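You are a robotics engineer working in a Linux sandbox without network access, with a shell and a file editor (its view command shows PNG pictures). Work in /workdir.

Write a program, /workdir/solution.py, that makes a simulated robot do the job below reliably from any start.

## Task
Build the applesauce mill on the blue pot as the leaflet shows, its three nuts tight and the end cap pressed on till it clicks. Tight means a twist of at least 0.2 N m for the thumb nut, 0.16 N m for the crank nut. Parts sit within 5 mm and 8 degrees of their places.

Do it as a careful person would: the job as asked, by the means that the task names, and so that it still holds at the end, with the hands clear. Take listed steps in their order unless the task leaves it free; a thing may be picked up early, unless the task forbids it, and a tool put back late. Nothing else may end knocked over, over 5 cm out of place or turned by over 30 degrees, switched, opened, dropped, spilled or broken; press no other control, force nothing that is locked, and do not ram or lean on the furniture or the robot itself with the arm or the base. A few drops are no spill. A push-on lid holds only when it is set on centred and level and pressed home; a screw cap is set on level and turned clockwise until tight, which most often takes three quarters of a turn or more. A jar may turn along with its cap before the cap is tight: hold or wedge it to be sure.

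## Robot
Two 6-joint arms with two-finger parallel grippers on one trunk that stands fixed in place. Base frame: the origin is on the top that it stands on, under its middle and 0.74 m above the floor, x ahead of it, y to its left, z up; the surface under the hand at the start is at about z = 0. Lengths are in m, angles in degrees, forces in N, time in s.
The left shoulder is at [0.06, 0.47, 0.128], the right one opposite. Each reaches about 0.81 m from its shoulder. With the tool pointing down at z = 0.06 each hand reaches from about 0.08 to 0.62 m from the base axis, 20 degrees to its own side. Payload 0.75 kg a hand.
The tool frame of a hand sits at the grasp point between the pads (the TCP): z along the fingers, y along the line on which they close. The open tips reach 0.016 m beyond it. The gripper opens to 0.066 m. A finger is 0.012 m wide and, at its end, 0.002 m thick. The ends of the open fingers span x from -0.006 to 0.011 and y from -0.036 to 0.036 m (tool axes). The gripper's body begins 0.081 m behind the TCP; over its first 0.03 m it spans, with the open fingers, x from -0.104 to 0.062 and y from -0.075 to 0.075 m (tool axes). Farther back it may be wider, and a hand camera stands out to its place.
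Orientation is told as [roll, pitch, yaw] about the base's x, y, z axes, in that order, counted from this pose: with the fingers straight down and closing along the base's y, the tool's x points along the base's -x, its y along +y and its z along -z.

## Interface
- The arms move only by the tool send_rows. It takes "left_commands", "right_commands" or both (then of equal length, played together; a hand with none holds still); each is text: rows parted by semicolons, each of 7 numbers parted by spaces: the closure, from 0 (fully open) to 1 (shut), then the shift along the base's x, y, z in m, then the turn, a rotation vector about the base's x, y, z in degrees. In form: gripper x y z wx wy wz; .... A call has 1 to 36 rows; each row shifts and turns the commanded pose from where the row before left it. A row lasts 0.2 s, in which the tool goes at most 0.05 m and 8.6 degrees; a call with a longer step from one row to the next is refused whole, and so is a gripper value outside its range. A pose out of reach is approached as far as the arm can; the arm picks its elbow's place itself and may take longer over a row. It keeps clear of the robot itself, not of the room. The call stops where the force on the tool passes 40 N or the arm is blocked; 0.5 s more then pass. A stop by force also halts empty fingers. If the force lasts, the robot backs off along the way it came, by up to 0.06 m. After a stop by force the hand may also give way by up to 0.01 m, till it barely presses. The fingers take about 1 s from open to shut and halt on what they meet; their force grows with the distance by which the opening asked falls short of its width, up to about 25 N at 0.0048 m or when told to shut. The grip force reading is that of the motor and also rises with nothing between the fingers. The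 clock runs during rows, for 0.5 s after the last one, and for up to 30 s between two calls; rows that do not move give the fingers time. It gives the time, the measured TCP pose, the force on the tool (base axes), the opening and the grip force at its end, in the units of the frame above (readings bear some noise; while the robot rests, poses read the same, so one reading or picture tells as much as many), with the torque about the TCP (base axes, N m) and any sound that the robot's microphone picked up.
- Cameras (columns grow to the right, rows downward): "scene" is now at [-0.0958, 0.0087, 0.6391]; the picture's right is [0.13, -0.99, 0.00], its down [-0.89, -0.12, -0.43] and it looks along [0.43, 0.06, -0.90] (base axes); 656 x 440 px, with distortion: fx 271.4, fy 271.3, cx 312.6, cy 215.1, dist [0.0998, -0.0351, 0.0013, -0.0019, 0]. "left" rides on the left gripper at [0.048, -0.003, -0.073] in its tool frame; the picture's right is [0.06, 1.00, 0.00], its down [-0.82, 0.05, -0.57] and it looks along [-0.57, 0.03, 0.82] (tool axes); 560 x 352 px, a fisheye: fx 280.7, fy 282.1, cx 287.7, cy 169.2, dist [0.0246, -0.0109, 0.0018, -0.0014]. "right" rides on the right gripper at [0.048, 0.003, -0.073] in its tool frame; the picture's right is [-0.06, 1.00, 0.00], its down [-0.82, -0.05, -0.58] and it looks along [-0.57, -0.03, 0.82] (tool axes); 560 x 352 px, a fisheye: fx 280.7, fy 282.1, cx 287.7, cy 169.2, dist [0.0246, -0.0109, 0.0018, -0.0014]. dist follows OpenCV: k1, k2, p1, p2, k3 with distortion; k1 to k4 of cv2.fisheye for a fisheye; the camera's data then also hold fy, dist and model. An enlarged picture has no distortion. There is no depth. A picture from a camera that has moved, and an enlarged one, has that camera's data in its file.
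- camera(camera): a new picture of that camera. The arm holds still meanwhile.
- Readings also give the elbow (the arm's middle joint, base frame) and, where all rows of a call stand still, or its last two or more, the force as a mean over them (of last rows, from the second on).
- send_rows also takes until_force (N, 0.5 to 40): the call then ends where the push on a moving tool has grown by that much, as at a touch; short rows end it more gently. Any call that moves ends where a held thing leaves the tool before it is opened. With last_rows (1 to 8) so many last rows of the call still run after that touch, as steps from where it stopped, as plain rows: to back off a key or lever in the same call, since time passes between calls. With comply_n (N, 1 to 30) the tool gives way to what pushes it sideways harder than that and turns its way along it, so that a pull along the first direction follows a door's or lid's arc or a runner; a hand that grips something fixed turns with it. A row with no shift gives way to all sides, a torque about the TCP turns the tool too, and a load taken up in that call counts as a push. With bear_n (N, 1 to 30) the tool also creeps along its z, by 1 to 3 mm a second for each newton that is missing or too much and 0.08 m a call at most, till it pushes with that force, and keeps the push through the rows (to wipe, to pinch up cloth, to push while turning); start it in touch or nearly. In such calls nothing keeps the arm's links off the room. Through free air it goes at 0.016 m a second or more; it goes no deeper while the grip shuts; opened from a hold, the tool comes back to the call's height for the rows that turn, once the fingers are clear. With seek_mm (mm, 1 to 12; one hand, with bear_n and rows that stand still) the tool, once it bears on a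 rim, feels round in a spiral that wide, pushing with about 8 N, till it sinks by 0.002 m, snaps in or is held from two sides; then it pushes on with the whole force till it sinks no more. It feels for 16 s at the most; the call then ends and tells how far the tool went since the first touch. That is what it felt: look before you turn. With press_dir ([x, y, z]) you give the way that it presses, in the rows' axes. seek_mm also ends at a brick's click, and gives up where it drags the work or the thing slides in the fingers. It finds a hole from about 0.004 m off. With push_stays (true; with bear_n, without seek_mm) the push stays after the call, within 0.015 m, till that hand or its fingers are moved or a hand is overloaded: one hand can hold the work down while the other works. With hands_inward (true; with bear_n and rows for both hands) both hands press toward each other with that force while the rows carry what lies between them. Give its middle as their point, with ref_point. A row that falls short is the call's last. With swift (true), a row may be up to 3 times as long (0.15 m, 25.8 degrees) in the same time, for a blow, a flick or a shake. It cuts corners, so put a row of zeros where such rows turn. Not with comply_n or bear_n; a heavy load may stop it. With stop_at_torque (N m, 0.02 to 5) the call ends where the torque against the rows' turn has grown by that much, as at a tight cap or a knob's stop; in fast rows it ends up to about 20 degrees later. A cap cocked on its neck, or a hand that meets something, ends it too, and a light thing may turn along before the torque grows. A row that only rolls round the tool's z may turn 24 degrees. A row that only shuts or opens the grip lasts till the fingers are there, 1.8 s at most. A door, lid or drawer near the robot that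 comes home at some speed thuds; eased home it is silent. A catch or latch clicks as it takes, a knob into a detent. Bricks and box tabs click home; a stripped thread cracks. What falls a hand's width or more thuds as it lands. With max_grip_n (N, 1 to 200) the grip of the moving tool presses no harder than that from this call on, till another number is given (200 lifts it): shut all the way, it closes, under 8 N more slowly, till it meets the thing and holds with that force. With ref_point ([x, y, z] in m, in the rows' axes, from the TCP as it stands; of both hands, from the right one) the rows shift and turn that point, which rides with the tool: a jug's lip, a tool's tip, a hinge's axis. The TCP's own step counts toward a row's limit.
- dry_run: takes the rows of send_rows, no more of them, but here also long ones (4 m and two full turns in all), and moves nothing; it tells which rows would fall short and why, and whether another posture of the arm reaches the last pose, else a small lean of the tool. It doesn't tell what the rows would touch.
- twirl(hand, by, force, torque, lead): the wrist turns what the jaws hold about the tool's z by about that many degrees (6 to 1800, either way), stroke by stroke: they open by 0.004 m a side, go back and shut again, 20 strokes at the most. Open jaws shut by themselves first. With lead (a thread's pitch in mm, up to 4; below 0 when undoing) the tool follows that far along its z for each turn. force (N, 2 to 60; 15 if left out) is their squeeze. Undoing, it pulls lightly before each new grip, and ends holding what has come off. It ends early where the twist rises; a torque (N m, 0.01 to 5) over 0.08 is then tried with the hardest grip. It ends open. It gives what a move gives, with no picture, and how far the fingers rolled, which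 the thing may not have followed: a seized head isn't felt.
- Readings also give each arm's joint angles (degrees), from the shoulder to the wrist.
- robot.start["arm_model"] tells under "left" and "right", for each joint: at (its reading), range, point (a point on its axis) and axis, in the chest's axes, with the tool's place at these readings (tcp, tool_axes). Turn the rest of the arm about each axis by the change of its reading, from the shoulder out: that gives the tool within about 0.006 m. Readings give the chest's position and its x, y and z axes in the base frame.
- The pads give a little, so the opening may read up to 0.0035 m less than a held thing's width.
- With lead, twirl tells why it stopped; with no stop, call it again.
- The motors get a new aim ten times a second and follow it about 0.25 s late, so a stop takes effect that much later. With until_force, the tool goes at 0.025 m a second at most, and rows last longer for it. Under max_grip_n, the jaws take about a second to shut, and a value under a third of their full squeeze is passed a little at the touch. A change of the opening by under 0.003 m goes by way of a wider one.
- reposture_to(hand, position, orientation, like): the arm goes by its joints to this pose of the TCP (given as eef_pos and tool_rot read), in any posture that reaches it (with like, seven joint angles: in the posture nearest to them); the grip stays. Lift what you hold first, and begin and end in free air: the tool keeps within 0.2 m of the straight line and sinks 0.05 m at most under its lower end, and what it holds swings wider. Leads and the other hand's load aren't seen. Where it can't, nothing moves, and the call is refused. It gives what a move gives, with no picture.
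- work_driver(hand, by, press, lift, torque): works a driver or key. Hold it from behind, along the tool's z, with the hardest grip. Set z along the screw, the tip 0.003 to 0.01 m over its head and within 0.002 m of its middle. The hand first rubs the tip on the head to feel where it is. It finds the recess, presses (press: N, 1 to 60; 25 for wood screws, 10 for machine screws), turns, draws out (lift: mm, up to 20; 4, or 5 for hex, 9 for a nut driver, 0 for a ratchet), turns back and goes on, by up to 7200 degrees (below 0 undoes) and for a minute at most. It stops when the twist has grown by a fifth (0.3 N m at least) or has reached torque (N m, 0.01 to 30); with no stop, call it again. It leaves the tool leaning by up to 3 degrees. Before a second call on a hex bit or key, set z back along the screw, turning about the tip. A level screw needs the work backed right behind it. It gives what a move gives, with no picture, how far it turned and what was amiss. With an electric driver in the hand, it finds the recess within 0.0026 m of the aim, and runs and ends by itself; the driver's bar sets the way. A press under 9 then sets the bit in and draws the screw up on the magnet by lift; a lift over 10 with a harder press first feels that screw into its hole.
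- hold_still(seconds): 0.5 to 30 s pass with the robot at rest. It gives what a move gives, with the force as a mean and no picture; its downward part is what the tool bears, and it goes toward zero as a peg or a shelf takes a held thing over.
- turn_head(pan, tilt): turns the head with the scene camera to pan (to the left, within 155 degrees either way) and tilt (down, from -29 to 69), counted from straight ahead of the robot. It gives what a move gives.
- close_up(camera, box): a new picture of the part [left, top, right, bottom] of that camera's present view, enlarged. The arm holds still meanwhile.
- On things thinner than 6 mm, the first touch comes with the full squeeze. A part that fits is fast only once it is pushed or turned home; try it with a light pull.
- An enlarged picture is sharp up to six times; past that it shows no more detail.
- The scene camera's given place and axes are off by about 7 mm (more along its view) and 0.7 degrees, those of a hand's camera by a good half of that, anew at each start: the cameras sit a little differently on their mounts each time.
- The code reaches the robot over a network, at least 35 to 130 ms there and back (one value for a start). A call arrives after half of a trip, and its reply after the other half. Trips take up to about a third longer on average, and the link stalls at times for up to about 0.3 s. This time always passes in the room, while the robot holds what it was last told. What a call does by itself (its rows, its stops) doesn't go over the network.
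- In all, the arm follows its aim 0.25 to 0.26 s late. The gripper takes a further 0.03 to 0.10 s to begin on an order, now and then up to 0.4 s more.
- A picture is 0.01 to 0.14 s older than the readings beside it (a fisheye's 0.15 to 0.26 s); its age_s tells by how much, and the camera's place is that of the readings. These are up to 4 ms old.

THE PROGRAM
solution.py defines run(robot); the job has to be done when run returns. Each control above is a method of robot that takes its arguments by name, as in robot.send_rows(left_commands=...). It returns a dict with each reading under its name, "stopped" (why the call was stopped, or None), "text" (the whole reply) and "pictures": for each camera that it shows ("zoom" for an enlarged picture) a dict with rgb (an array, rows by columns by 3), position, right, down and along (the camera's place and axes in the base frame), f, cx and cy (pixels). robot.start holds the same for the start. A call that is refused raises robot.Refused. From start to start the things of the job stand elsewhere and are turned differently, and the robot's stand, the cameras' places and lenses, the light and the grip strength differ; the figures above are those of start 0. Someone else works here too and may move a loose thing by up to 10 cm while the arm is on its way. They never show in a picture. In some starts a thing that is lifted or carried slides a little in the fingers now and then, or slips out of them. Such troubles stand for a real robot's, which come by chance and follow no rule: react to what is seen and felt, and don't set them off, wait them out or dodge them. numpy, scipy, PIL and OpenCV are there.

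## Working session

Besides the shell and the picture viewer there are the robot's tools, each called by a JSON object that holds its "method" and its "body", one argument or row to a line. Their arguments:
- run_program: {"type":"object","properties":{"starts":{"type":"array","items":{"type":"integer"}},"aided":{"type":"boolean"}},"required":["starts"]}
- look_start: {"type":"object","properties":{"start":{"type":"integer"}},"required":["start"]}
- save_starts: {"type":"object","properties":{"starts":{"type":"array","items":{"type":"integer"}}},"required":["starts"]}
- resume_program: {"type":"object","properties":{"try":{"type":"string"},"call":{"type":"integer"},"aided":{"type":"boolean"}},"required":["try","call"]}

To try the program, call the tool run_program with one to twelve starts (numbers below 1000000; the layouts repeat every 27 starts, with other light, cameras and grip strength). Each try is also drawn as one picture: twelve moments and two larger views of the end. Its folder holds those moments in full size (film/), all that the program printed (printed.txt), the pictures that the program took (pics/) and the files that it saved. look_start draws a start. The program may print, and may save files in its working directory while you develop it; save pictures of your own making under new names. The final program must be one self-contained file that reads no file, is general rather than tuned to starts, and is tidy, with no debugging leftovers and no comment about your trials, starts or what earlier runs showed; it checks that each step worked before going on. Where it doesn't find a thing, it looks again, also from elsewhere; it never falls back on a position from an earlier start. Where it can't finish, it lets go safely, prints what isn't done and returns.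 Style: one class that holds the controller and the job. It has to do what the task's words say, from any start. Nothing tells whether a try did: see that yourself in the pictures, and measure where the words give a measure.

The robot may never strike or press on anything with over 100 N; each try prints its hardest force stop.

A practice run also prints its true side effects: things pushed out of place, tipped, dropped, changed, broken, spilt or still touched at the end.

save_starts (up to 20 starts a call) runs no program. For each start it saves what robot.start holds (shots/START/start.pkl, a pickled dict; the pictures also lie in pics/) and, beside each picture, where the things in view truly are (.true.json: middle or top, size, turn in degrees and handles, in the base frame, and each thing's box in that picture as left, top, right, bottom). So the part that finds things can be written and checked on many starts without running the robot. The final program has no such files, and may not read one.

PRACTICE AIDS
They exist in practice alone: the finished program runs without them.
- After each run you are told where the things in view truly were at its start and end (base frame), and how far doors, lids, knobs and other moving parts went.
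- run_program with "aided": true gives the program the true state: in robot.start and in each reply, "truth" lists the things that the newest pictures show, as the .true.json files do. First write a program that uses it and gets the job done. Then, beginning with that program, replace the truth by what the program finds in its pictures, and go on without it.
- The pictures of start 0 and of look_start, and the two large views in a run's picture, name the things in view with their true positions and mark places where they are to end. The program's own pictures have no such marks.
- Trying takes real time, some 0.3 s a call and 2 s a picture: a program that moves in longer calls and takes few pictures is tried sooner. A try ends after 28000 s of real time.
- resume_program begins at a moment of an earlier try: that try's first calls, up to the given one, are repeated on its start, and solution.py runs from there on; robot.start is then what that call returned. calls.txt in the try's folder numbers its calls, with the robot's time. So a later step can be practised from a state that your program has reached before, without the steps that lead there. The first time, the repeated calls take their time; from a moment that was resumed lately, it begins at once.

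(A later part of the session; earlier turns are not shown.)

```bash
cd /workdir; ls -la --time-style=full-iso . src src_025; ls runs | wc -l; ls -la runs/043_start334 runs/042_start322 runs/037_start270; ls /tmp/big | wc -l; ls /tmp; ls -la /tmp/big/037_start270 /tmp/big/042_start322
```

```text
.:
total 584
drwxr-xr-x  10 agent agent   4096 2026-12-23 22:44:32.111539485 +0000 .
drwxr-xr-x  22 root  root    4096 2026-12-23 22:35:26.993109654 +0000 ..
drwxr-xr-x   2 agent agent   4096 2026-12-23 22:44:22.659539192 +0000 __pycache__
-rw-r--r--   1 agent agent    512 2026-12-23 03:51:29.426843924 +0000 an1.py
-rw-r--r--   1 agent agent    456 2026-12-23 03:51:07.863596491 +0000 an2.py
-rw-r--r--   1 agent agent    814 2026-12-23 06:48:33.870188753 +0000 an3.py
-rw-r--r--   1 agent agent   1065 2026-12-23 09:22:18.798890451 +0000 an4.py
-rw-r--r--   1 agent agent   1915 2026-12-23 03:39:47.199397052 +0000 armerr.py
-rw-r--r--   1 agent agent 101484 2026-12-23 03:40:08.665027236 +0000 armerr0.pkl
-rw-r--r--   1 agent agent 101484 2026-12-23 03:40:06.713558350 +0000 armerr4.pkl
-rw-r--r--   1 agent agent   1388 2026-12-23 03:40:08.783047690 +0000 armfit.py
-rw-r--r--   1 agent agent   2442 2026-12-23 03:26:11.675404325 +0000 base.py
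-rwxr-xr-x   1 agent agent     76 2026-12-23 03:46:38.814813382 +0000 build.sh
-rw-r--r--   1 agent agent  12205 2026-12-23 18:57:31.658241158 +0000 dev.py
-rw-r--r--   1 agent agent   2244 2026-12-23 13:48:50.224541291 +0000 drop.py
-rw-r--r--   1 agent agent  29179 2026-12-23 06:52:42.696916307 +0000 e1.py
-rw-r--r--   1 agent agent   4643 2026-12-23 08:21:45.833433063 +0000 e2.py
-rw-r--r--   1 agent agent    618 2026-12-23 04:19:59.881305606 +0000 ed.py
-rw-r--r--   1 agent agent    562 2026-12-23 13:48:51.113469078 +0000 ex.py
-rw-r--r--   1 agent agent   2511 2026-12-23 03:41:34.428930159 +0000 fing.py
-rw-r--r--   1 agent agent     99 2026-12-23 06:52:43.239355295 +0000 full.py
-rw-r--r--   1 agent agent   2496 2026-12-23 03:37:33.345323972 +0000 geo.py
-rwxr-xr-x   1 agent agent    248 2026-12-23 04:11:16.988902884 +0000 lg.sh
-rwxr-xr-x   1 agent agent    244 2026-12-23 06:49:44.753824313 +0000 lo.sh
-rw-r--r--   1 agent agent 107589 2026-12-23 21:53:49.035087417 +0000 mill.py
-rw-r--r--   1 agent agent    865 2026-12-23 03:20:28.668670598 +0000 mont.py
-rw-r--r--   1 agent agent    394 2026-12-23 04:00:12.730644260 +0000 ov.py
-rw-r--r--   1 agent agent   1963 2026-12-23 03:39:27.672605466 +0000 par.json
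drwxr-xr-x   2 agent agent   4096 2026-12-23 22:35:27.003522631 +0000 pics
-rw-r--r--   1 agent agent   1008 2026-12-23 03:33:38.281231082 +0000 plot.py
-rw-r--r--   1 agent agent    640 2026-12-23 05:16:11.564963438 +0000 roll_head.py
drwxr-xr-x 218 agent agent  12288 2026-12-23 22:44:19.875539106 +0000 runs
-rw-r--r--   1 agent agent   2638 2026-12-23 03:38:32.930337151 +0000 shapes.py
drwxr-xr-x  42 agent agent   4096 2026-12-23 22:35:35.427522891 +0000 shots
-rw-r--r--   1 agent agent   1132 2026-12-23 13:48:51.110747036 +0000 sm.py
-rwxr-xr-x   1 agent agent    409 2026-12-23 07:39:13.517955867 +0000 sm.sh
-rw-r--r--   1 agent agent   2708 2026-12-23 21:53:53.275919964 +0000 solution.py
drwxr-xr-x   2 agent agent   4096 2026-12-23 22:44:19.927539108 +0000 src
drwxr-xr-x   2 agent agent   4096 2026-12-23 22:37:01.135525541 +0000 src_025
drwxr-xr-x   3 agent agent   4096 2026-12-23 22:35:26.993109654 +0000 start0
-rwxr-xr-x   1 agent agent    243 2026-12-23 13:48:51.115134438 +0000 stash.sh
-rw-r--r--   1 agent agent    836 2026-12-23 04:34:31.302233334 +0000 svs.py
-rw-r--r--   1 agent agent    494 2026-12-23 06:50:50.953202985 +0000 t1.py
-rw-r--r--   1 agent agent    665 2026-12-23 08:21:46.211014824 +0000 t2.py
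-rw-r--r--   1 agent agent   1658 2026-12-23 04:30:30.464802734 +0000 t_col.py
-rw-r--r--   1 agent agent   1431 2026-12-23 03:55:24.396147637 +0000 t_gr.py
-rw-r--r--   1 agent agent   1111 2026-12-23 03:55:41.652030870 +0000 t_lf.py
-rw-r--r--   1 agent agent    749 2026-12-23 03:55:11.848494472 +0000 t_ortho.py
-rw-r--r--   1 agent agent   2028 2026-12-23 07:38:35.683479335 +0000 t_plan.py
-rw-r--r--   1 agent agent    973 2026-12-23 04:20:00.186067714 +0000 t_q.py
-rw-r--r--   1 agent agent   1122 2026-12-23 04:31:26.400850182 +0000 t_scan.py
-rw-r--r--   1 agent agent   1891 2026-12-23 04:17:12.305308876 +0000 t_shape.py
-rw-r--r--   1 agent agent   1532 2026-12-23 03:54:25.602659565 +0000 t_vis.py
drwxr-xr-x   2 agent agent   4096 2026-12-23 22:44:24.511539250 +0000 v
-rw-r--r--   1 agent agent   8219 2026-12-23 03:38:32.922289055 +0000 vis.py

src:
total 128
drwxr-xr-x  2 agent agent  4096 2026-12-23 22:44:19.927539108 +0000 .
drwxr-xr-x 10 agent agent  4096 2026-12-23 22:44:32.111539485 +0000 ..
-rw-r--r--  1 agent agent 14053 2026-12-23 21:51:00.459202165 +0000 00_head.py
-rw-r--r--  1 agent agent  6202 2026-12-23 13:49:43.116552618 +0000 10_filter.py
-rw-r--r--  1 agent agent 20734 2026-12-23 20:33:58.749690420 +0000 20_vision.py
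-rw-r--r--  1 agent agent  4526 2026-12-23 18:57:30.999633507 +0000 30_motion.py
-rw-r--r--  1 agent agent 11187 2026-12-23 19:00:36.828474241 +0000 40_plan.py
-rw-r--r--  1 agent agent 15825 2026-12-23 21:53:49.027812717 +0000 50_search.py
-rw-r--r--  1 agent agent 35062 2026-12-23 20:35:20.093398932 +0000 60_job.py

src_025:
total 100
drwxr-xr-x  2 agent agent  4096 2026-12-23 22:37:01.135525541 +0000 .
drwxr-xr-x 10 agent agent  4096 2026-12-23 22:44:32.111539485 +0000 ..
-rw-r--r--  1 agent agent 12746 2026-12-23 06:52:42.694722376 +0000 00_head.py
-rw-r--r--  1 agent agent  6368 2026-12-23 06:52:42.690436373 +0000 10_filter.py
-rw-r--r--  1 agent agent 16776 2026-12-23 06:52:42.691299403 +0000 20_vision.py
-rw-r--r--  1 agent agent  3620 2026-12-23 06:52:42.692231364 +0000 30_motion.py
-rw-r--r--  1 agent agent 10100 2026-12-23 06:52:42.692335774 +0000 40_plan.py
-rw-r--r--  1 agent agent 10938 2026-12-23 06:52:42.693881705 +0000 50_search.py
-rw-r--r--  1 agent agent 20117 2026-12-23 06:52:42.693114245 +0000 60_job.py
216
runs/037_start270:
total 1528
drwxr-xr-x   2 agent agent    4096 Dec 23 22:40 .
drwxr-xr-x 218 agent agent   12288 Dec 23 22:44 ..
-rw-r--r--   1 agent agent   22740 Jan  1  1970 calls.txt
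-rw-r--r--   1 agent agent 1409823 Jan  1  1970 film.png
-rw-r--r--   1 agent agent      63 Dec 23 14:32 printed.txt
-rw-r--r--   1 agent agent  103601 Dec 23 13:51 solution.py

runs/042_start322:
total 40
drwxr-xr-x   4 agent agent  4096 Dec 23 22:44 .
drwxr-xr-x 218 agent agent 12288 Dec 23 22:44 ..
drwxr-xr-x   2 agent agent 20480 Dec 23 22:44 ov
drwxr-xr-x   2 agent agent  4096 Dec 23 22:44 st

runs/043_start334:
total 24
drwxr-xr-x   4 agent agent  4096 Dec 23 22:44 .
drwxr-xr-x 218 agent agent 12288 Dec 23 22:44 ..
drwxr-xr-x   2 agent agent  4096 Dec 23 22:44 ov
drwxr-xr-x   2 agent agent  4096 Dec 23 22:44 st
72
a
b
bash_jobs.1000
bash_tool_65b67a80-bdd9-4d58-ae0c-97d78ef53a12
big
e.py
e_last.py
mill_before.py
p1.txt
p2.txt
/tmp/big/037_start270:
total 24
drwxr-xr-x  3 agent agent  4096 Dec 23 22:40 .
drwxr-xr-x 74 agent agent  4096 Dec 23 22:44 ..
drwxr-xr-x  2 agent agent 16384 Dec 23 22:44 pics

/tmp/big/042_start322:
total 68
drwxr-xr-x  5 agent agent  4096 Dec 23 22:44 .
drwxr-xr-x 74 agent agent  4096 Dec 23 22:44 ..
drwxr-xr-x  2 agent agent 20480 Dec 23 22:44 ov
drwxr-xr-x  2 agent agent 32768 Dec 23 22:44 pics
drwxr-xr-x  2 agent agent  4096 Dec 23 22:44 st
```

```bash
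cd /workdir; wc -l mill.py solution.py src/*; head -50 solution.py
```

```text
  1951 mill.py
    49 solution.py
   292 src/00_head.py
   116 src/10_filter.py
   337 src/20_vision.py
    87 src/30_motion.py
   188 src/40_plan.py
   263 src/50_search.py
   668 src/60_job.py
  3951 total
import sys; sys.path.insert(0,'/workdir')
from dev import *
class Drop(Dev):
    def tr(self,tag,name):
        self.take('scene camera'); r=None
        for t in self.robot.truth:
            if NAMES.get(t['name'])==name:
                r=t; self.log('TR',tag,name,t['centre'],'yaw',t['yaw'],'tilt',t['tilt'],*([(self.middle(name)[:2,3]).round(3).tolist(),'lean %.0f top to %.0f'%(lean(self.where(name)),bearing(self.where(name)[:,2]))] if name in self.local else []))
        return r
    def hunt(self,names,looks): return super().hunt(names,min(looks,3) if len(names)==1 else looks)
    def slip(self,name,rng,tip):
        T=self.where(name)
        _,hand,grasp,_=min((self.best_move(h,name,[T],[T],.05,self.TILTS) for h in self.HANDS),key=lambda m:m[0])
        self.pick(hand,name,grasp); tool=self.where(hand)
        if tip:
            relief=self.relief(); tool=self.raised(hand,tool,.06)
            goals=[stepped(tool,np.r_[0,0,0,50*spin(a)[:3,0]]) for a in (rng.uniform(0,360,8) if name!='crank' else self.heading(name)+np.array([0,180]))]
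            goal=min(goals,key=lambda g:self.strain(hand,g,.03,0,relief)>40)
            way=self.line(self.where(hand),tool,.02)+self.line(tool,goal,.02)
        else:
            d=unit((self.where('pot')-tool)[:2,3])*rng.uniform(0,.03)
            way=self.line(tool,self.raised(hand,shift(*d)@tool,tool[2,3]+rng.uniform(.02,.1)),.02)
        self.follow(hand,way)
        self.open_to(hand,self.opening[hand]+.006); self.lose(name); self.send(hand,[],rest=5)
        self.recover(); return self.tr('fell',name)
    def right(self,name):
        if name not in self.local: self.locate(name)
        self.tr('found',name)
        for i in range(3):
            if self.toppled(name):
                self.stand_up(name); self.park_both(); self.tr('moved',name)
    def attempt(self,f,name):
        self.bumps=[]; self.mishaps=0
        for self.setbacks in (1,2,3):
            try:
                if self.setbacks>1: self.recover()
                f(name); return True
            except Exception as e: self.report(e)
        self.persist(self.recover,True); return False
def run(robot):
    m=Drop(robot); S=int(os.getcwd().split('start')[-1].split('_')[0]); rng=np.random.default_rng(S)
    m.persist(m.survey)
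    for name in ['spring',['crank','grip'][S%2]]:
        try: m.setbacks=0; t=m.slip(name,rng,S%4>0)
        except Exception as e: m.report(e); m.persist(m.recover); continue
        m.log('RESULT',name,m.attempt(m.right,name))
    for name in ('collar','bowl','sieve'): m.persist(m.add_part,name)
    m.setbacks=0; m.slip('spindle',rng,False)
    m.log('RESULT','spindle',m.attempt(m.add_part,'spindle')); m.tr('end','spindle')
```

```bash
cd /workdir; cp solution.py drop2.py; cp runs/037_start270/solution.py mill_037.py; cp mill_037.py solution.py; ./build.sh; md5sum mill.py; cat build.sh; ls -la runs/043_start341/* | head -80; ls /tmp/big | tr '\n' ' '; ls /tmp/big/043_start341/*|head; for r in runs/04*; do echo $r $(ls $r); done; du -sh /workdir
```

```text
681688a20f9197df9dea4580d3120ece  mill.py
#!/bin/sh
cd /workdir && cat src/*.py > mill.py && python3 -c "import mill"
runs/043_start341/ov:
total 16
drwxr-xr-x 2 agent agent 12288 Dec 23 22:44 .
drwxr-xr-x 4 agent agent  4096 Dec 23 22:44 ..

runs/043_start341/st:
total 8
drwxr-xr-x 2 agent agent 4096 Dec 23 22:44 .
drwxr-xr-x 4 agent agent 4096 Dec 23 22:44 ..
037_start270 037_start271 037_start272 037_start273 037_start274 037_start275 037_start276 037_start277 037_start278 037_start279 037_start280 037_start281 038_start271 038_start275 038_start281 038_start282 038_start283 038_start284 038_start285 038_start286 038_start287 038_start288 038_start289 038_start290 039_start283 039_start286 039_start291 039_start292 039_start293 039_start294 039_start295 039_start296 039_start297 039_start298 039_start299 039_start300 040_start296 040_start301 040_start302 040_start303 040_start304 040_start305 040_start306 040_start307 040_start308 040_start309 040_start310 040_start311 041_start305 041_start311 041_start312 041_start313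 041_start314 041_start315 041_start316 041_start317 041_start318 041_start319 041_start320 041_start321 042_start322 042_start323 042_start324 042_start325 042_start326 042_start327 042_start328 042_start329 042_start330 042_start331 042_start332 042_start333 runs/040_start296 ov st
runs/040_start301 ov st
runs/040_start302 ov st
runs/040_start303 ov st
runs/040_start304 ov st
runs/040_start305 ov st
runs/040_start306 ov st
runs/040_start307 ov st
runs/040_start308 ov st
runs/040_start309 ov st
runs/040_start310 ov st
runs/040_start311 ov st
runs/041_start305 ov st
runs/041_start311 ov st
runs/041_start312 ov st
runs/041_start313 ov st
runs/041_start314 ov st
runs/041_start315 ov st
runs/041_start316 ov st
runs/041_start317 ov st
runs/041_start318 ov st
runs/041_start319 ov st
runs/041_start320 ov st
runs/041_start321 ov st
runs/042_start322 ov st
runs/042_start323 ov st
runs/042_start324 ov st
runs/042_start325 ov st
runs/042_start326 ov st
runs/042_start327 ov st
runs/042_start328 ov st
runs/042_start329 ov st
runs/042_start330 ov st
runs/042_start331 ov st
runs/042_start332 ov st
runs/042_start333 ov st
runs/043_start334 ov st
runs/043_start335 ov st
runs/043_start336 ov st
runs/043_start337 ov st
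runs/043_start338 ov st
runs/043_start339 ov st
runs/043_start340 ov st
runs/043_start341 ov st
runs/043_start342 ov st
runs/043_start343 ov st
143M	/workdirls: cannot access '/tmp/big/043_start341/*': No such file or directory
```

```bash
cd /workdir; cat src/00_head.py src/10_filter.py
```

```text
"""Builds the applesauce mill on the blue pot, step by step as its leaflet shows.

Every part has a small solid model. The models' outlines are fitted to the edges in the pictures, and one Kalman filter
joins these fits into the poses of the parts, of the cameras and of the hands, whose joint errors it learns on the way.
Models are given in mm, everything else in m; angles are in degrees unless a name says otherwise.
"""
import itertools
from collections import namedtuple

import cv2
import numpy as np
from numpy.linalg import inv, norm
from scipy.spatial import ConvexHull, KDTree
from scipy.spatial.transform import Rotation

MM = 0.001

# base: the part that it goes on; seat: its place there; entry: the height over the seat where it may first touch;
# period: the turn after which it looks the same, 0 if round; pads: the heights to grip it at; width: its width there.
Part = namedtuple('Part', 'base seat entry period pads width')
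Mishap = RuntimeError


def pose(turn=(0, 0, 0), at=(0, 0, 0)):
    """A rigid transform from a rotation vector and a position."""
    result = np.eye(4)
    result[:3, :3] = cv2.Rodrigues(np.radians(np.asarray(turn, float)))[0]
    result[:3, 3] = at
    return result


def shift(x=0.0, y=0.0, z=0.0):
    return pose(at=(x, y, z))


def spin(angle):
    return pose((0, 0, angle))


def twist(x):
    """The transform for a small step of three lengths and three angles in radians."""
    return pose(np.degrees(x[3:]), x[:3])


def untwist(T):
    return np.r_[T[:3, 3], Rotation.from_matrix(T[:3, :3]).as_rotvec()]


def step_between(a, b):
    """The shift and the turn, both in the base's axes, that lead from pose a to pose b."""
    return np.r_[b[:3, 3] - a[:3, 3], Rotation.from_matrix(b[:3, :3] @ a[:3, :3].T).as_rotvec(degrees=True)]


def stepped(T, step):
    result = pose(step[3:]) @ T
    result[:3, 3] = T[:3, 3] + step[:3]
    return result


def adjoint(T):
    R = T[:3, :3]
    return np.block([[R, np.cross(np.eye(3), T[:3, 3]) @ R], [np.zeros((3, 3)), R]])


def moved(T, points):
    return np.asarray(points) @ T[:3, :3].T + T[:3, 3]


def unit(v):
    return v / (norm(v, axis=-1, keepdims=True) + 1e-12)


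def bearing(v):
    return np.degrees(np.arctan2(v[1], v[0]))


def lean(T):
    return np.degrees(np.arccos(np.clip(T[2, 2], -1, 1)))


def wrapped(angle, period=360):
    return (angle + period / 2) % period - period / 2


def spread(mm, degrees):
    """The covariance of a pose from its standard deviations, each one number or three."""
    return np.diag(np.r_[np.ones(3) * mm * MM, np.radians(np.ones(3) * degrees)] ** 2)


def lathe(*profile, x=0):
    """A turned solid from its (radius, height) corners, listed anticlockwise."""
    return 'lathe', np.array(profile, float) * MM, np.array([x * MM, 0, 0])


def wire(points):
    """Edges without a body."""
    return 'wire', np.array(points, float) * MM, None


def hull(points):
    """A convex body without edges."""
    points = np.array(points, float) * MM
    return 'hull', points, np.unique(ConvexHull(points).equations.round(7), axis=0)


def block(x0, x1, y, z0, z1):
    return hull(list(itertools.product((x0, x1), (-y, y), (z0, z1))))


def ring(radius, z, x=0):
    a = np.linspace(0, 2 * np.pi, 33)
    return wire(np.c_[x + radius * np.cos(a), radius * np.sin(a), z + 0 * a])


def bore(radius, depth, x=0):
    """The edges of a hole through a plate."""
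    upper = ring(radius, depth, x)
    return [upper, ('wire', upper[1], (x * MM, radius * MM, depth * MM))]


def oblong(x0, x1, y, z):
    return wire([(x0, -y, z), (x1, -y, z), (x1, y, z), (x0, y, z), (x0, -y, z)])


def box(x0, x1, y, z0, z1):
    posts = [wire([(x, side, z0), (x, side, z1)]) for x in (x0, x1) for side in (-y, y)]
    return [block(x0, x1, y, z0, z1), oblong(x0, x1, y, z0), oblong(x0, x1, y, z1), *posts]


def pot_handle(s):
    legs = [wire([(s * 78, y, 64), (s * 93, y, 64)]) for y in (-26.9, -19.1, 19.1, 26.9)]
    bow = [wire([(s * x, -16, 64), (s * x, 16, 64)]) for x in (96.2, 104)]
    return [*legs, *bow, block(s * 78, s * 104, 26, 60, 64)]


def bowl_lug(s):
    stud = lathe((0, 80), (2.8, 80), (2.8, 100), (2.2, 101), (0, 101), x=s * 90)
    edge = wire([(s * 78, -16, 80), (s * 104, -16, 80), (s * 104, 16, 80), (s * 78, 16, 80)])
    return [block(s * 77, s * 104, 16, 76.5, 80), block(s * 77, s * 81, 16, 79, 80.6), edge, stud]


def paddle_blade(s):
    a = np.radians(np.r_[0, np.linspace(0, 90, 13), 90])
    r = np.r_[14.3, [45.2] * 13, 14.3]
    edge = np.c_[s * r * np.cos(a), s * r * np.sin(a), 2.9 + 16.8 * a / a[-1]]
    slices = [np.vstack([edge[i:i + 4], edge[[i, i + 3]] * (0.3, 0.3, 1)]) for i in (1, 4, 7, 10)]
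    return [wire(edge), *[hull(np.vstack([p - (0, 0, 0.8), p - (0, 0, 2.5)])) for p in slices]]


def board():
    return [wire([(0, 210, 2), (153, 210, 265), (153, -210, 265), (0, -210, 2), (0, 210, 2)]),
            hull([(x, y, z) for x, z in ((1, 0), (154, 265), (193, 0)) for y in (-209, 209)])]


def arm_base():
    """The foot of an arm. Parts may lie partly under its plate, which therefore only screens the view."""
    angles = np.radians(np.arange(22.5, 360, 45))
    plate = hull([(112 * np.cos(a), 112 * np.sin(a), z) for a in angles for z in (0, 8.5)])
    return [lathe((0, 0), (92, 0), (92, 5), (76, 6), (72, 75), (48, 76), (48, 150), (0, 150)), ('screen', *plate[1:])]


def finger(s, opening):
    def placed(points):
        return [(x, s * (opening / MM / 2 + y), z) for x, y, z in points]

    edge = [(16.6, 20, -25), (8.6, 1.6, 16), (8.6, -0.1, 16), (-1.4, -0.1, 16), (-20, 5.1, -35)]
    tip = edge + [(-1.4, 1.6, 16), (-17, 20, -25), (18.5, 5.1, -35)]
    root = [(x, y, z) for x in (-21, 20) for y, z in ((5, -35), (21, -25), (33, -38), (33, -81), (8, -81))]
    return [wire(placed(edge)), hull(placed(tip)), hull(placed(root))]


class MillBuilder:
    """The controller and the job."""

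    SHAPES = {
        'pot': [lathe((0, 0), (74, 0), (77, 3.2), (77, 79.7), (73.5, 79.7), (0, 5)),
                *pot_handle(1), *pot_handle(-1)],
        'collar': [lathe((53.7, 0), (71, 0), (71, 6.3), (82.1, 6.3), (82.1, 17.8), (53.7, 17.8))],
        'bowl': [lathe((41.1, 0), (53.4, 0), (53.4, 18), (60, 18), (60, 20.2), (54.8, 20.2), (78, 77), (79.3, 77),
                       (79.3, 80), (75, 80), (49.3, 13), (49.3, 4), (41.1, 4)), *bowl_lug(1), *bowl_lug(-1)],
        'sieve': [lathe((0, 0), (47.5, 0), (47.5, 2.4), (9.9, 2.4), (9.9, 21.7), (6.1, 21.7), (4.4, 19.6), (4.4, 4),
                        (0, 4))],
        'holder': box(-28, 28, 28, 0, 20),
        'finished mill': [lathe((0, 0), (100, 0), (100, 175), (0, 200))],
        'left base': arm_base(),
        'right base': arm_base(),
        'mast': [lathe((0, 0), (55, 0), (55, 45), (42, 45), (42, 95), (0, 95)),
                 hull([(x - 0.25 * z, y, 95 + z) for x in (-18, 18) for y in (-18, 18) for z in (0, 480)])],
        'leaflet': board(),
        'other leaflet': board(),
        'spindle': [lathe((0, 0), (2.5, 0), (4, 1.5), (4, 15), (0, 15)), *box(-5.5, 5.5, 5.5, 15, 35.8),
                    lathe((0, 36), (5, 36), (5, 89.3), (0, 89.3)), *box(-3.4, 3.4, 3.4, 89.3, 96.3),
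                    lathe((0, 97.3), (2.8, 97.3), (2.8, 107.8), (1.9, 109), (0, 109))],
        'paddle': [lathe((0, 0), (14.3, 0), (14.3, 39.9), (0, 39.9)), oblong(-6, 6, 6, 40.01), *paddle_blade(1),
                   *paddle_blade(-1)],
        'spring': [lathe((6.9, 1), (8.55, 1), (8.55, 21.8), (6.9, 21.8))],
        'washer': [lathe((5.7, 0), (13, 0), (13, 6.5), (12.5, 7), (6.4, 7), (5.7, 6))],
        'bar': [*box(-104, 104, 16, 0, 10), *bore(3.6, 10, 90), *bore(3.6, 10, -90), *bore(8.3, 10)],
        'first thumb nut': [lathe((3.3, 0), (12.4, 0), (12.15, 14), (3.3, 14))],
        'second thumb nut': [lathe((3.3, 0), (12.4, 0), (12.15, 14), (3.3, 14))],
        'bush': [lathe((5.3, 0), (7.9, 0), (7.9, 9.5), (13, 9.5), (13, 17.5), (12.6, 18), (6.1, 18), (5.3, 17.2))],
        'crank': [lathe((0, 0), (11, 0), (11, 9.1), (0, 9.1)), oblong(-3.7, 3.7, 3.7, 9.11), block(8, 53, 7.7, 0, 9.2),
                  *[wire([(8, y, z), (52, y, z)]) for y in (-7.7, 7.7) for z in (0, 9.1)],
                  lathe((0, 0), (11, 0), (11, 8.8), (4, 8.8), (4, 47.9), (2, 50), (0, 50), x=60)],
        'crank nut': [lathe((3.2, 0), (13.2, 0), (13.1, 15), (3.2, 15))],
        'grip': [lathe((4.6, 0), (11.3, 0), (11.3, 8.8), (13.5, 19.8), (13.5, 28), (11, 31), (5.4, 31), (4.6, 30.3))],
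        'cap': [lathe((0, 0), (9, 0), (9, 12.9), (6, 15.1), (4, 15.8), (0, 16))],
    }
    # The leaflet's steps, in their order.
    PARTS = {
        'collar': Part('pot', (0, 0, 73.5), 6, 0, (12,), 28.6),
        'bowl': Part('collar', (0, 0, 0), 18, 180, (55,), 3),
        'sieve': Part('bowl', (0, 0, 4), 10, 0, (11,), 19.8),
        'spindle': Part('sieve', (0, 0, 6), 16, 90, (72, 84), 10),
        'paddle': Part('spindle', (0, 0, -2), 111, 180, (30,), 28.6),
        'spring': Part('spindle', (0, 0, 38), 71, 0, (13,), 18),
        'washer': Part('spindle', (0, 0, 61), 48, 0, (5,), 26),
        'bar': Part('bowl', (0, 0, 80), 39, 180, (5.5,), 32),
        'first thumb nut': Part('bowl', (90, 0, 90), 11, 0, (7,), 24.5),
        'second thumb nut': Part('bowl', (-90, 0, 90), 11, 0, (7,), 24.5),
        'bush': Part('spindle', (0, 0, 70.5), 39, 0, (15,), 26),
        'crank': Part('spindle', (0, 0, 89), 20, 360, (5.5,), 15.6),
        'crank nut': Part('spindle', (0, 0, 98.6), 11, 0, (8,), 26.2),
        'grip': Part('crank', (60, 0, 9), 41, 0, (23,), 27),
        'cap': Part('crank', (60, 0, 41), 9, 0, (7,), 18),
    }
    TORQUES = {'first thumb nut': 0.2, 'second thumb nut': 0.2, 'crank nut': 0.16}
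    # The crank nut needs more to spare, since it also rubs on the crank.
    SPARE_TORQUES = {'first thumb nut': 0.07, 'second thumb nut': 0.07, 'crank nut': 0.14}
    # The turn back that brings the spindle's square to the middle of its play in the crank after tightening.
    CRANK_PLAY = 14
    # How far the tightening of the crank nut drags the bowl round, clockwise.
    BOWL_DRAG = 2
    # A nut starts so many mm, and as many turns, above its seat.
    THREAD = 6
    # The leans with which a part that has fallen over comes to rest.
    TOPPLED = {'spindle': (90, 102, 107), 'spring': (90,), 'first thumb nut': (90,), 'second thumb nut': (90,),
               'bush': (62, 90, 180), 'crank': (92, -92), 'crank nut': (90,), 'grip': (84,), 'cap': (90,)}
    # What is looked for, the plainest things first.
    SOUGHT = ('leaflet', 'other leaflet', 'bowl', 'pot', 'collar', 'sieve', 'bar', 'paddle', 'holder',
              'first thumb nut', 'second thumb nut', 'washer', 'bush', 'crank nut', 'grip', 'cap', 'crank', 'spring')
    # Log lightness against the picture, log red over green and log blue over green; then how much each may vary.
    COLOURS = {
        ('paddle', 'first thumb nut', 'second thumb nut', 'cap'): ((-0.3, 0.85, -0.08), (0.6, 0.25, 0.15)),
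        ('washer',): ((-0.5, 0.24, -0.9), (0.7, 0.15, 0.25)),
        ('collar', 'bar', 'crank nut'): ((-0.65, -0.06, 0.08), (0.45, 0.12, 0.15)),
        ('bush', 'leaflet', 'other leaflet'): ((0.55, 0, 0), (0.35, 0.12, 0.15)),
        ('grip', 'holder'): ((0, 0.22, -0.28), (0.5, 0.18, 0.24)),
        ('pot', 'bowl', 'sieve', 'spindle', 'spring', 'crank'): ((0, 0.05, -0.05), (0.5, 0.15, 0.2)),
    }
    # The gripper's rail, its camera, its motor and the housing on its far side.
    GRIPPER = [block(-24, 22, 76, -112, -81), block(42, 64, 11, -92, -72), block(-28, 28, 28, -225, -112),
               block(-106, -24, 24, -145, -90)]
    HANDS = ('left', 'right')
    UPPER_ARM, FOREARM, WRIST = 0.30594, 0.3, 0.1997
    JOINT_RANGE = np.array([(-165, 165), (-45, 76), (14, 160), (-150, 150), (15, 123), (-168, 168)])
    JOINT_STOPS = JOINT_RANGE[:, 1] + (8, 4, 5, 20, 2, 6)
    JOINT_ERRORS = (1.5, 1.5, 1.5, 2.5, 1.5, 2.5, 0.5, 0.5, 0.5)
    WIDEST = 0.066
    DOWN = pose((0, 180, 0))
    PAD = np.array([0.002, 0, 0.012])
    TILTS = (0, 15, 30, 45, 60, -15, -30, -40)
    TABLE = np.array([(-0.03, -0.58), (0.74, 0.62)])
    MAP, CELL, MAP_CORNER = (330, 500), 0.004, np.array([-0.4, -1.0])

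    def __init__(self, robot):
        start = robot.start
        self.robot, self.random = robot, np.random.default_rng(0)
        self.parent, self.local, self.slot, self.errors, self.cov = {}, {}, {}, {}, np.zeros((0, 0))
        self.lens = {word + ' camera': picture for word, picture in start['pictures'].items()}
        self.shoulder = {h: np.add(start['chest position'], start['arm_model'][h]['point'][1]) for h in self.HANDS}
        self.read = {h: self.reading(start, h) for h in self.HANDS}
        self.aim = {h: self.posture(h, self.read[h]) for h in self.HANDS}
        self.droop = {h: np.zeros(6) for h in self.HANDS}
        self.closure = {h: 0.0 for h in self.HANDS}
        self.opening = {h: start[h + '_opening'] for h in self.HANDS}
        self.joints = {h: start[h + '_joint angles'] for h in self.HANDS}
        self.given_mount = {h: inv(self.read[h]) @ self.given_pose(start['pictures'][h]) for h in self.HANDS}
        self.skins = {name: self.skin(shape, 0.003) for name, shape in self.SHAPES.items()}
        self.body = self.skin(self.GRIPPER, 0.012)
        self.finger = self.skin(finger(1, 0), 0.006)
        self.unknown, self.wall = np.zeros(self.MAP, np.float32), np.inf
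        self.origin, self.grasp, self.misses, self.bumps, self.setbacks = {}, {}, [], [], 0
        self.thread, self.clicked = dict.fromkeys(self.TORQUES, self.THREAD), False
        self.add_frame('mast', None, np.eye(4), spread(0, 0))
        for hand in self.HANDS:
            self.add_frame(hand + ' base', None, shift(*self.shoulder[hand][:2]), spread(0, 0))
            self.errors[hand + ' arm'] = np.zeros(9)
            self.add_frame(hand + ' arm', None, self.read[hand], np.diag(np.radians(self.JOINT_ERRORS) ** 2))
            self.add_frame(hand, hand + ' arm', np.eye(4), spread(0.8, 0.2))
            self.add_frame(hand + ' camera', hand, self.given_mount[hand], spread(5, 0.4))

    # ---- Kinematics. A posture is six angles: swivel, shoulder, elbow, forearm roll, wrist bend and tool roll. ----

    def links(self, hand, posture):
        """The frames at the shoulder, the elbow, the wrist and the tool."""
        swivel, shoulder, elbow, roll, bend, tool_roll = posture
        frames = [pose((0, 0, swivel), self.shoulder[hand]) @ pose((0, shoulder, 0))]
        frames.append(frames[0] @ pose((0, elbow, 0), (0, 0, self.UPPER_ARM)))
        frames.append(frames[1] @ pose((0, 0, roll), (0, 0, self.FOREARM)) @ pose((0, bend, 0)))
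        frames.append(frames[2] @ pose((0, 0, tool_roll), (0, 0, self.WRIST)))
        return frames

    def posture(self, hand, tool):
        """The elbow-up posture for a tool pose; out of reach, its elbow is straight."""
        a, b = self.UPPER_ARM, self.FOREARM
        wrist = tool[:3, 3] - self.WRIST * tool[:3, 2] - self.shoulder[hand]
        elbow = np.arccos(np.clip((wrist @ wrist - a * a - b * b) / (2 * a * b), -1, 1))
        shoulder = np.arccos(wrist[2] / norm(wrist)) - np.arctan2(b * np.sin(elbow), a + b * np.cos(elbow))
        shoulder, elbow = np.degrees([shoulder, elbow])
        rest = inv(spin(bearing(wrist)) @ pose((0, shoulder + elbow, 0))) @ tool
        roll, tool_roll = bearing(rest[:2, 2]), bearing(rest[2, :2] * (-1, 1))
        return np.array([bearing(wrist), shoulder, elbow, roll, lean(rest), tool_roll])

    def joint_room(self, posture):
        """How far each joint is from the nearer end of its range."""
        return np.minimum(posture - self.JOINT_RANGE[:, 0], self.JOINT_RANGE[:, 1] - posture)

    def true_tool(self, hand, read, errors):
        """The tool's pose for a read one, given six joint offsets and three sags in radians."""
        posture = self.posture(hand, read)
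        sag = np.sin(np.radians(np.cumsum(posture[[1, 2, 4]]))) * errors[6:]
        return self.links(hand, posture + np.degrees(errors[:6] + [0, sag[0], sag[1], 0, sag[2], 0]))[3]

    def as_read(self, hand, tool):
        """What the robot would read with the hand truly at this pose."""
        goal, read = tool @ inv(self.local[hand]), tool
        for _ in range(4):
            read = self.links(hand, self.posture(hand, read))[3]
            read = read @ inv(self.true_tool(hand, read, self.errors[hand + ' arm'])) @ goal
        return read

    # ---- The filter: a tree of frames, each with an uncertain pose in its parent. None is the base frame. ----

    def add_frame(self, name, parent, local, covariance):
        """Adds a frame, or forgets all that was known of it."""
        if name not in self.slot:
            self.slot[name] = slice(len(self.cov), len(self.cov) + len(covariance))
            self.cov = np.pad(self.cov, (0, len(covariance)))
        slot = self.slot[name]
        self.parent[name], self.local[name] = parent, local
        self.cov[slot, :] = self.cov[:, slot] = 0
        self.cov[slot, slot] = covariance

    def chain(self, name):
        return [name] + self.chain(self.parent[name]) if name else []

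    def where(self, name, within=None):
        result = np.eye(4)
        for frame in self.chain(name):
            result = self.local[frame] @ result
        return inv(self.where(within)) @ result if within else result

    def sensitivity(self, name, within):
        """How a frame's pose within another one changes with the state, in its own axes."""
        result, here = np.zeros((6, len(self.cov))), inv(self.where(name))
        for sign, start in ((1, name), (-1, within)):
            for frame in self.chain(start):
                effect = sign * adjoint(here @ self.where(frame))
                if frame in self.errors:
                    hand, back = frame.split()[0], inv(self.local[frame])
                    nudged = [self.true_tool(hand, self.read[hand], self.errors[frame] + e) for e in 1e-5 * np.eye(9)]
                    effect = effect @ np.array([untwist(back @ T) / 1e-5 for T in nudged]).T
                result[:, self.slot[frame]] += effect
        return result

    def doubt(self, name, within):
        J = self.sensitivity(name, within)
        return J @ self.cov @ J.T + spread(0.02, 0.02)

    def learn(self, name, within, information, pull):
        """Takes in a measurement of one frame within another, given in information form."""
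        J = self.sensitivity(name, within)
        gain = self.cov @ J.T @ inv(np.eye(6) + information @ J @ self.cov @ J.T)
        change = gain @ pull
        self.cov = self.cov - gain @ information @ J @ self.cov
        self.cov = (self.cov + self.cov.T) / 2
        for frame in self.local:
            if frame in self.errors:
                hand = frame.split()[0]
                self.errors[frame] = self.errors[frame] + change[self.slot[frame]]
                self.local[frame] = self.true_tool(hand, self.read[hand], self.errors[frame])
            else:
                self.local[frame] = self.local[frame] @ twist(change[self.slot[frame]])

    def loosen(self, name, covariance, pivot=np.eye(4)):
        """Allows for an unknown motion about a pivot, which is given in the frame itself."""
        self.cov[self.slot[name], self.slot[name]] += adjoint(pivot) @ covariance @ adjoint(pivot).T

    def attach(self, name, parent):
        """From now on the frame moves with another parent."""
        change = np.eye(len(self.cov))
        change[self.slot[name]] = self.sensitivity(name, parent)
        self.local[name], self.parent[name] = self.where(name, parent), parent
        self.cov = change @ self.cov @ change.T

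    def track(self, hand, read):
        """Follows a new reading. The hand's small error beyond the joint model fades as the arm moves on."""
        step = step_between(self.read[hand], read)
        kept = np.exp(-(norm(step[:3]) + 0.003 * norm(step[3:]) + 0.002) / 0.2)
        slot = self.slot[hand]
        self.cov[slot, :] *= kept
        self.cov[:, slot] *= kept
        self.cov[slot, slot] += (1 - kept ** 2) * spread(0.8, 0.2)
        self.local[hand] = twist(kept * untwist(self.local[hand]))
        self.read[hand] = read
        self.local[hand + ' arm'] = self.true_tool(hand, read, self.errors[hand + ' arm'])
```

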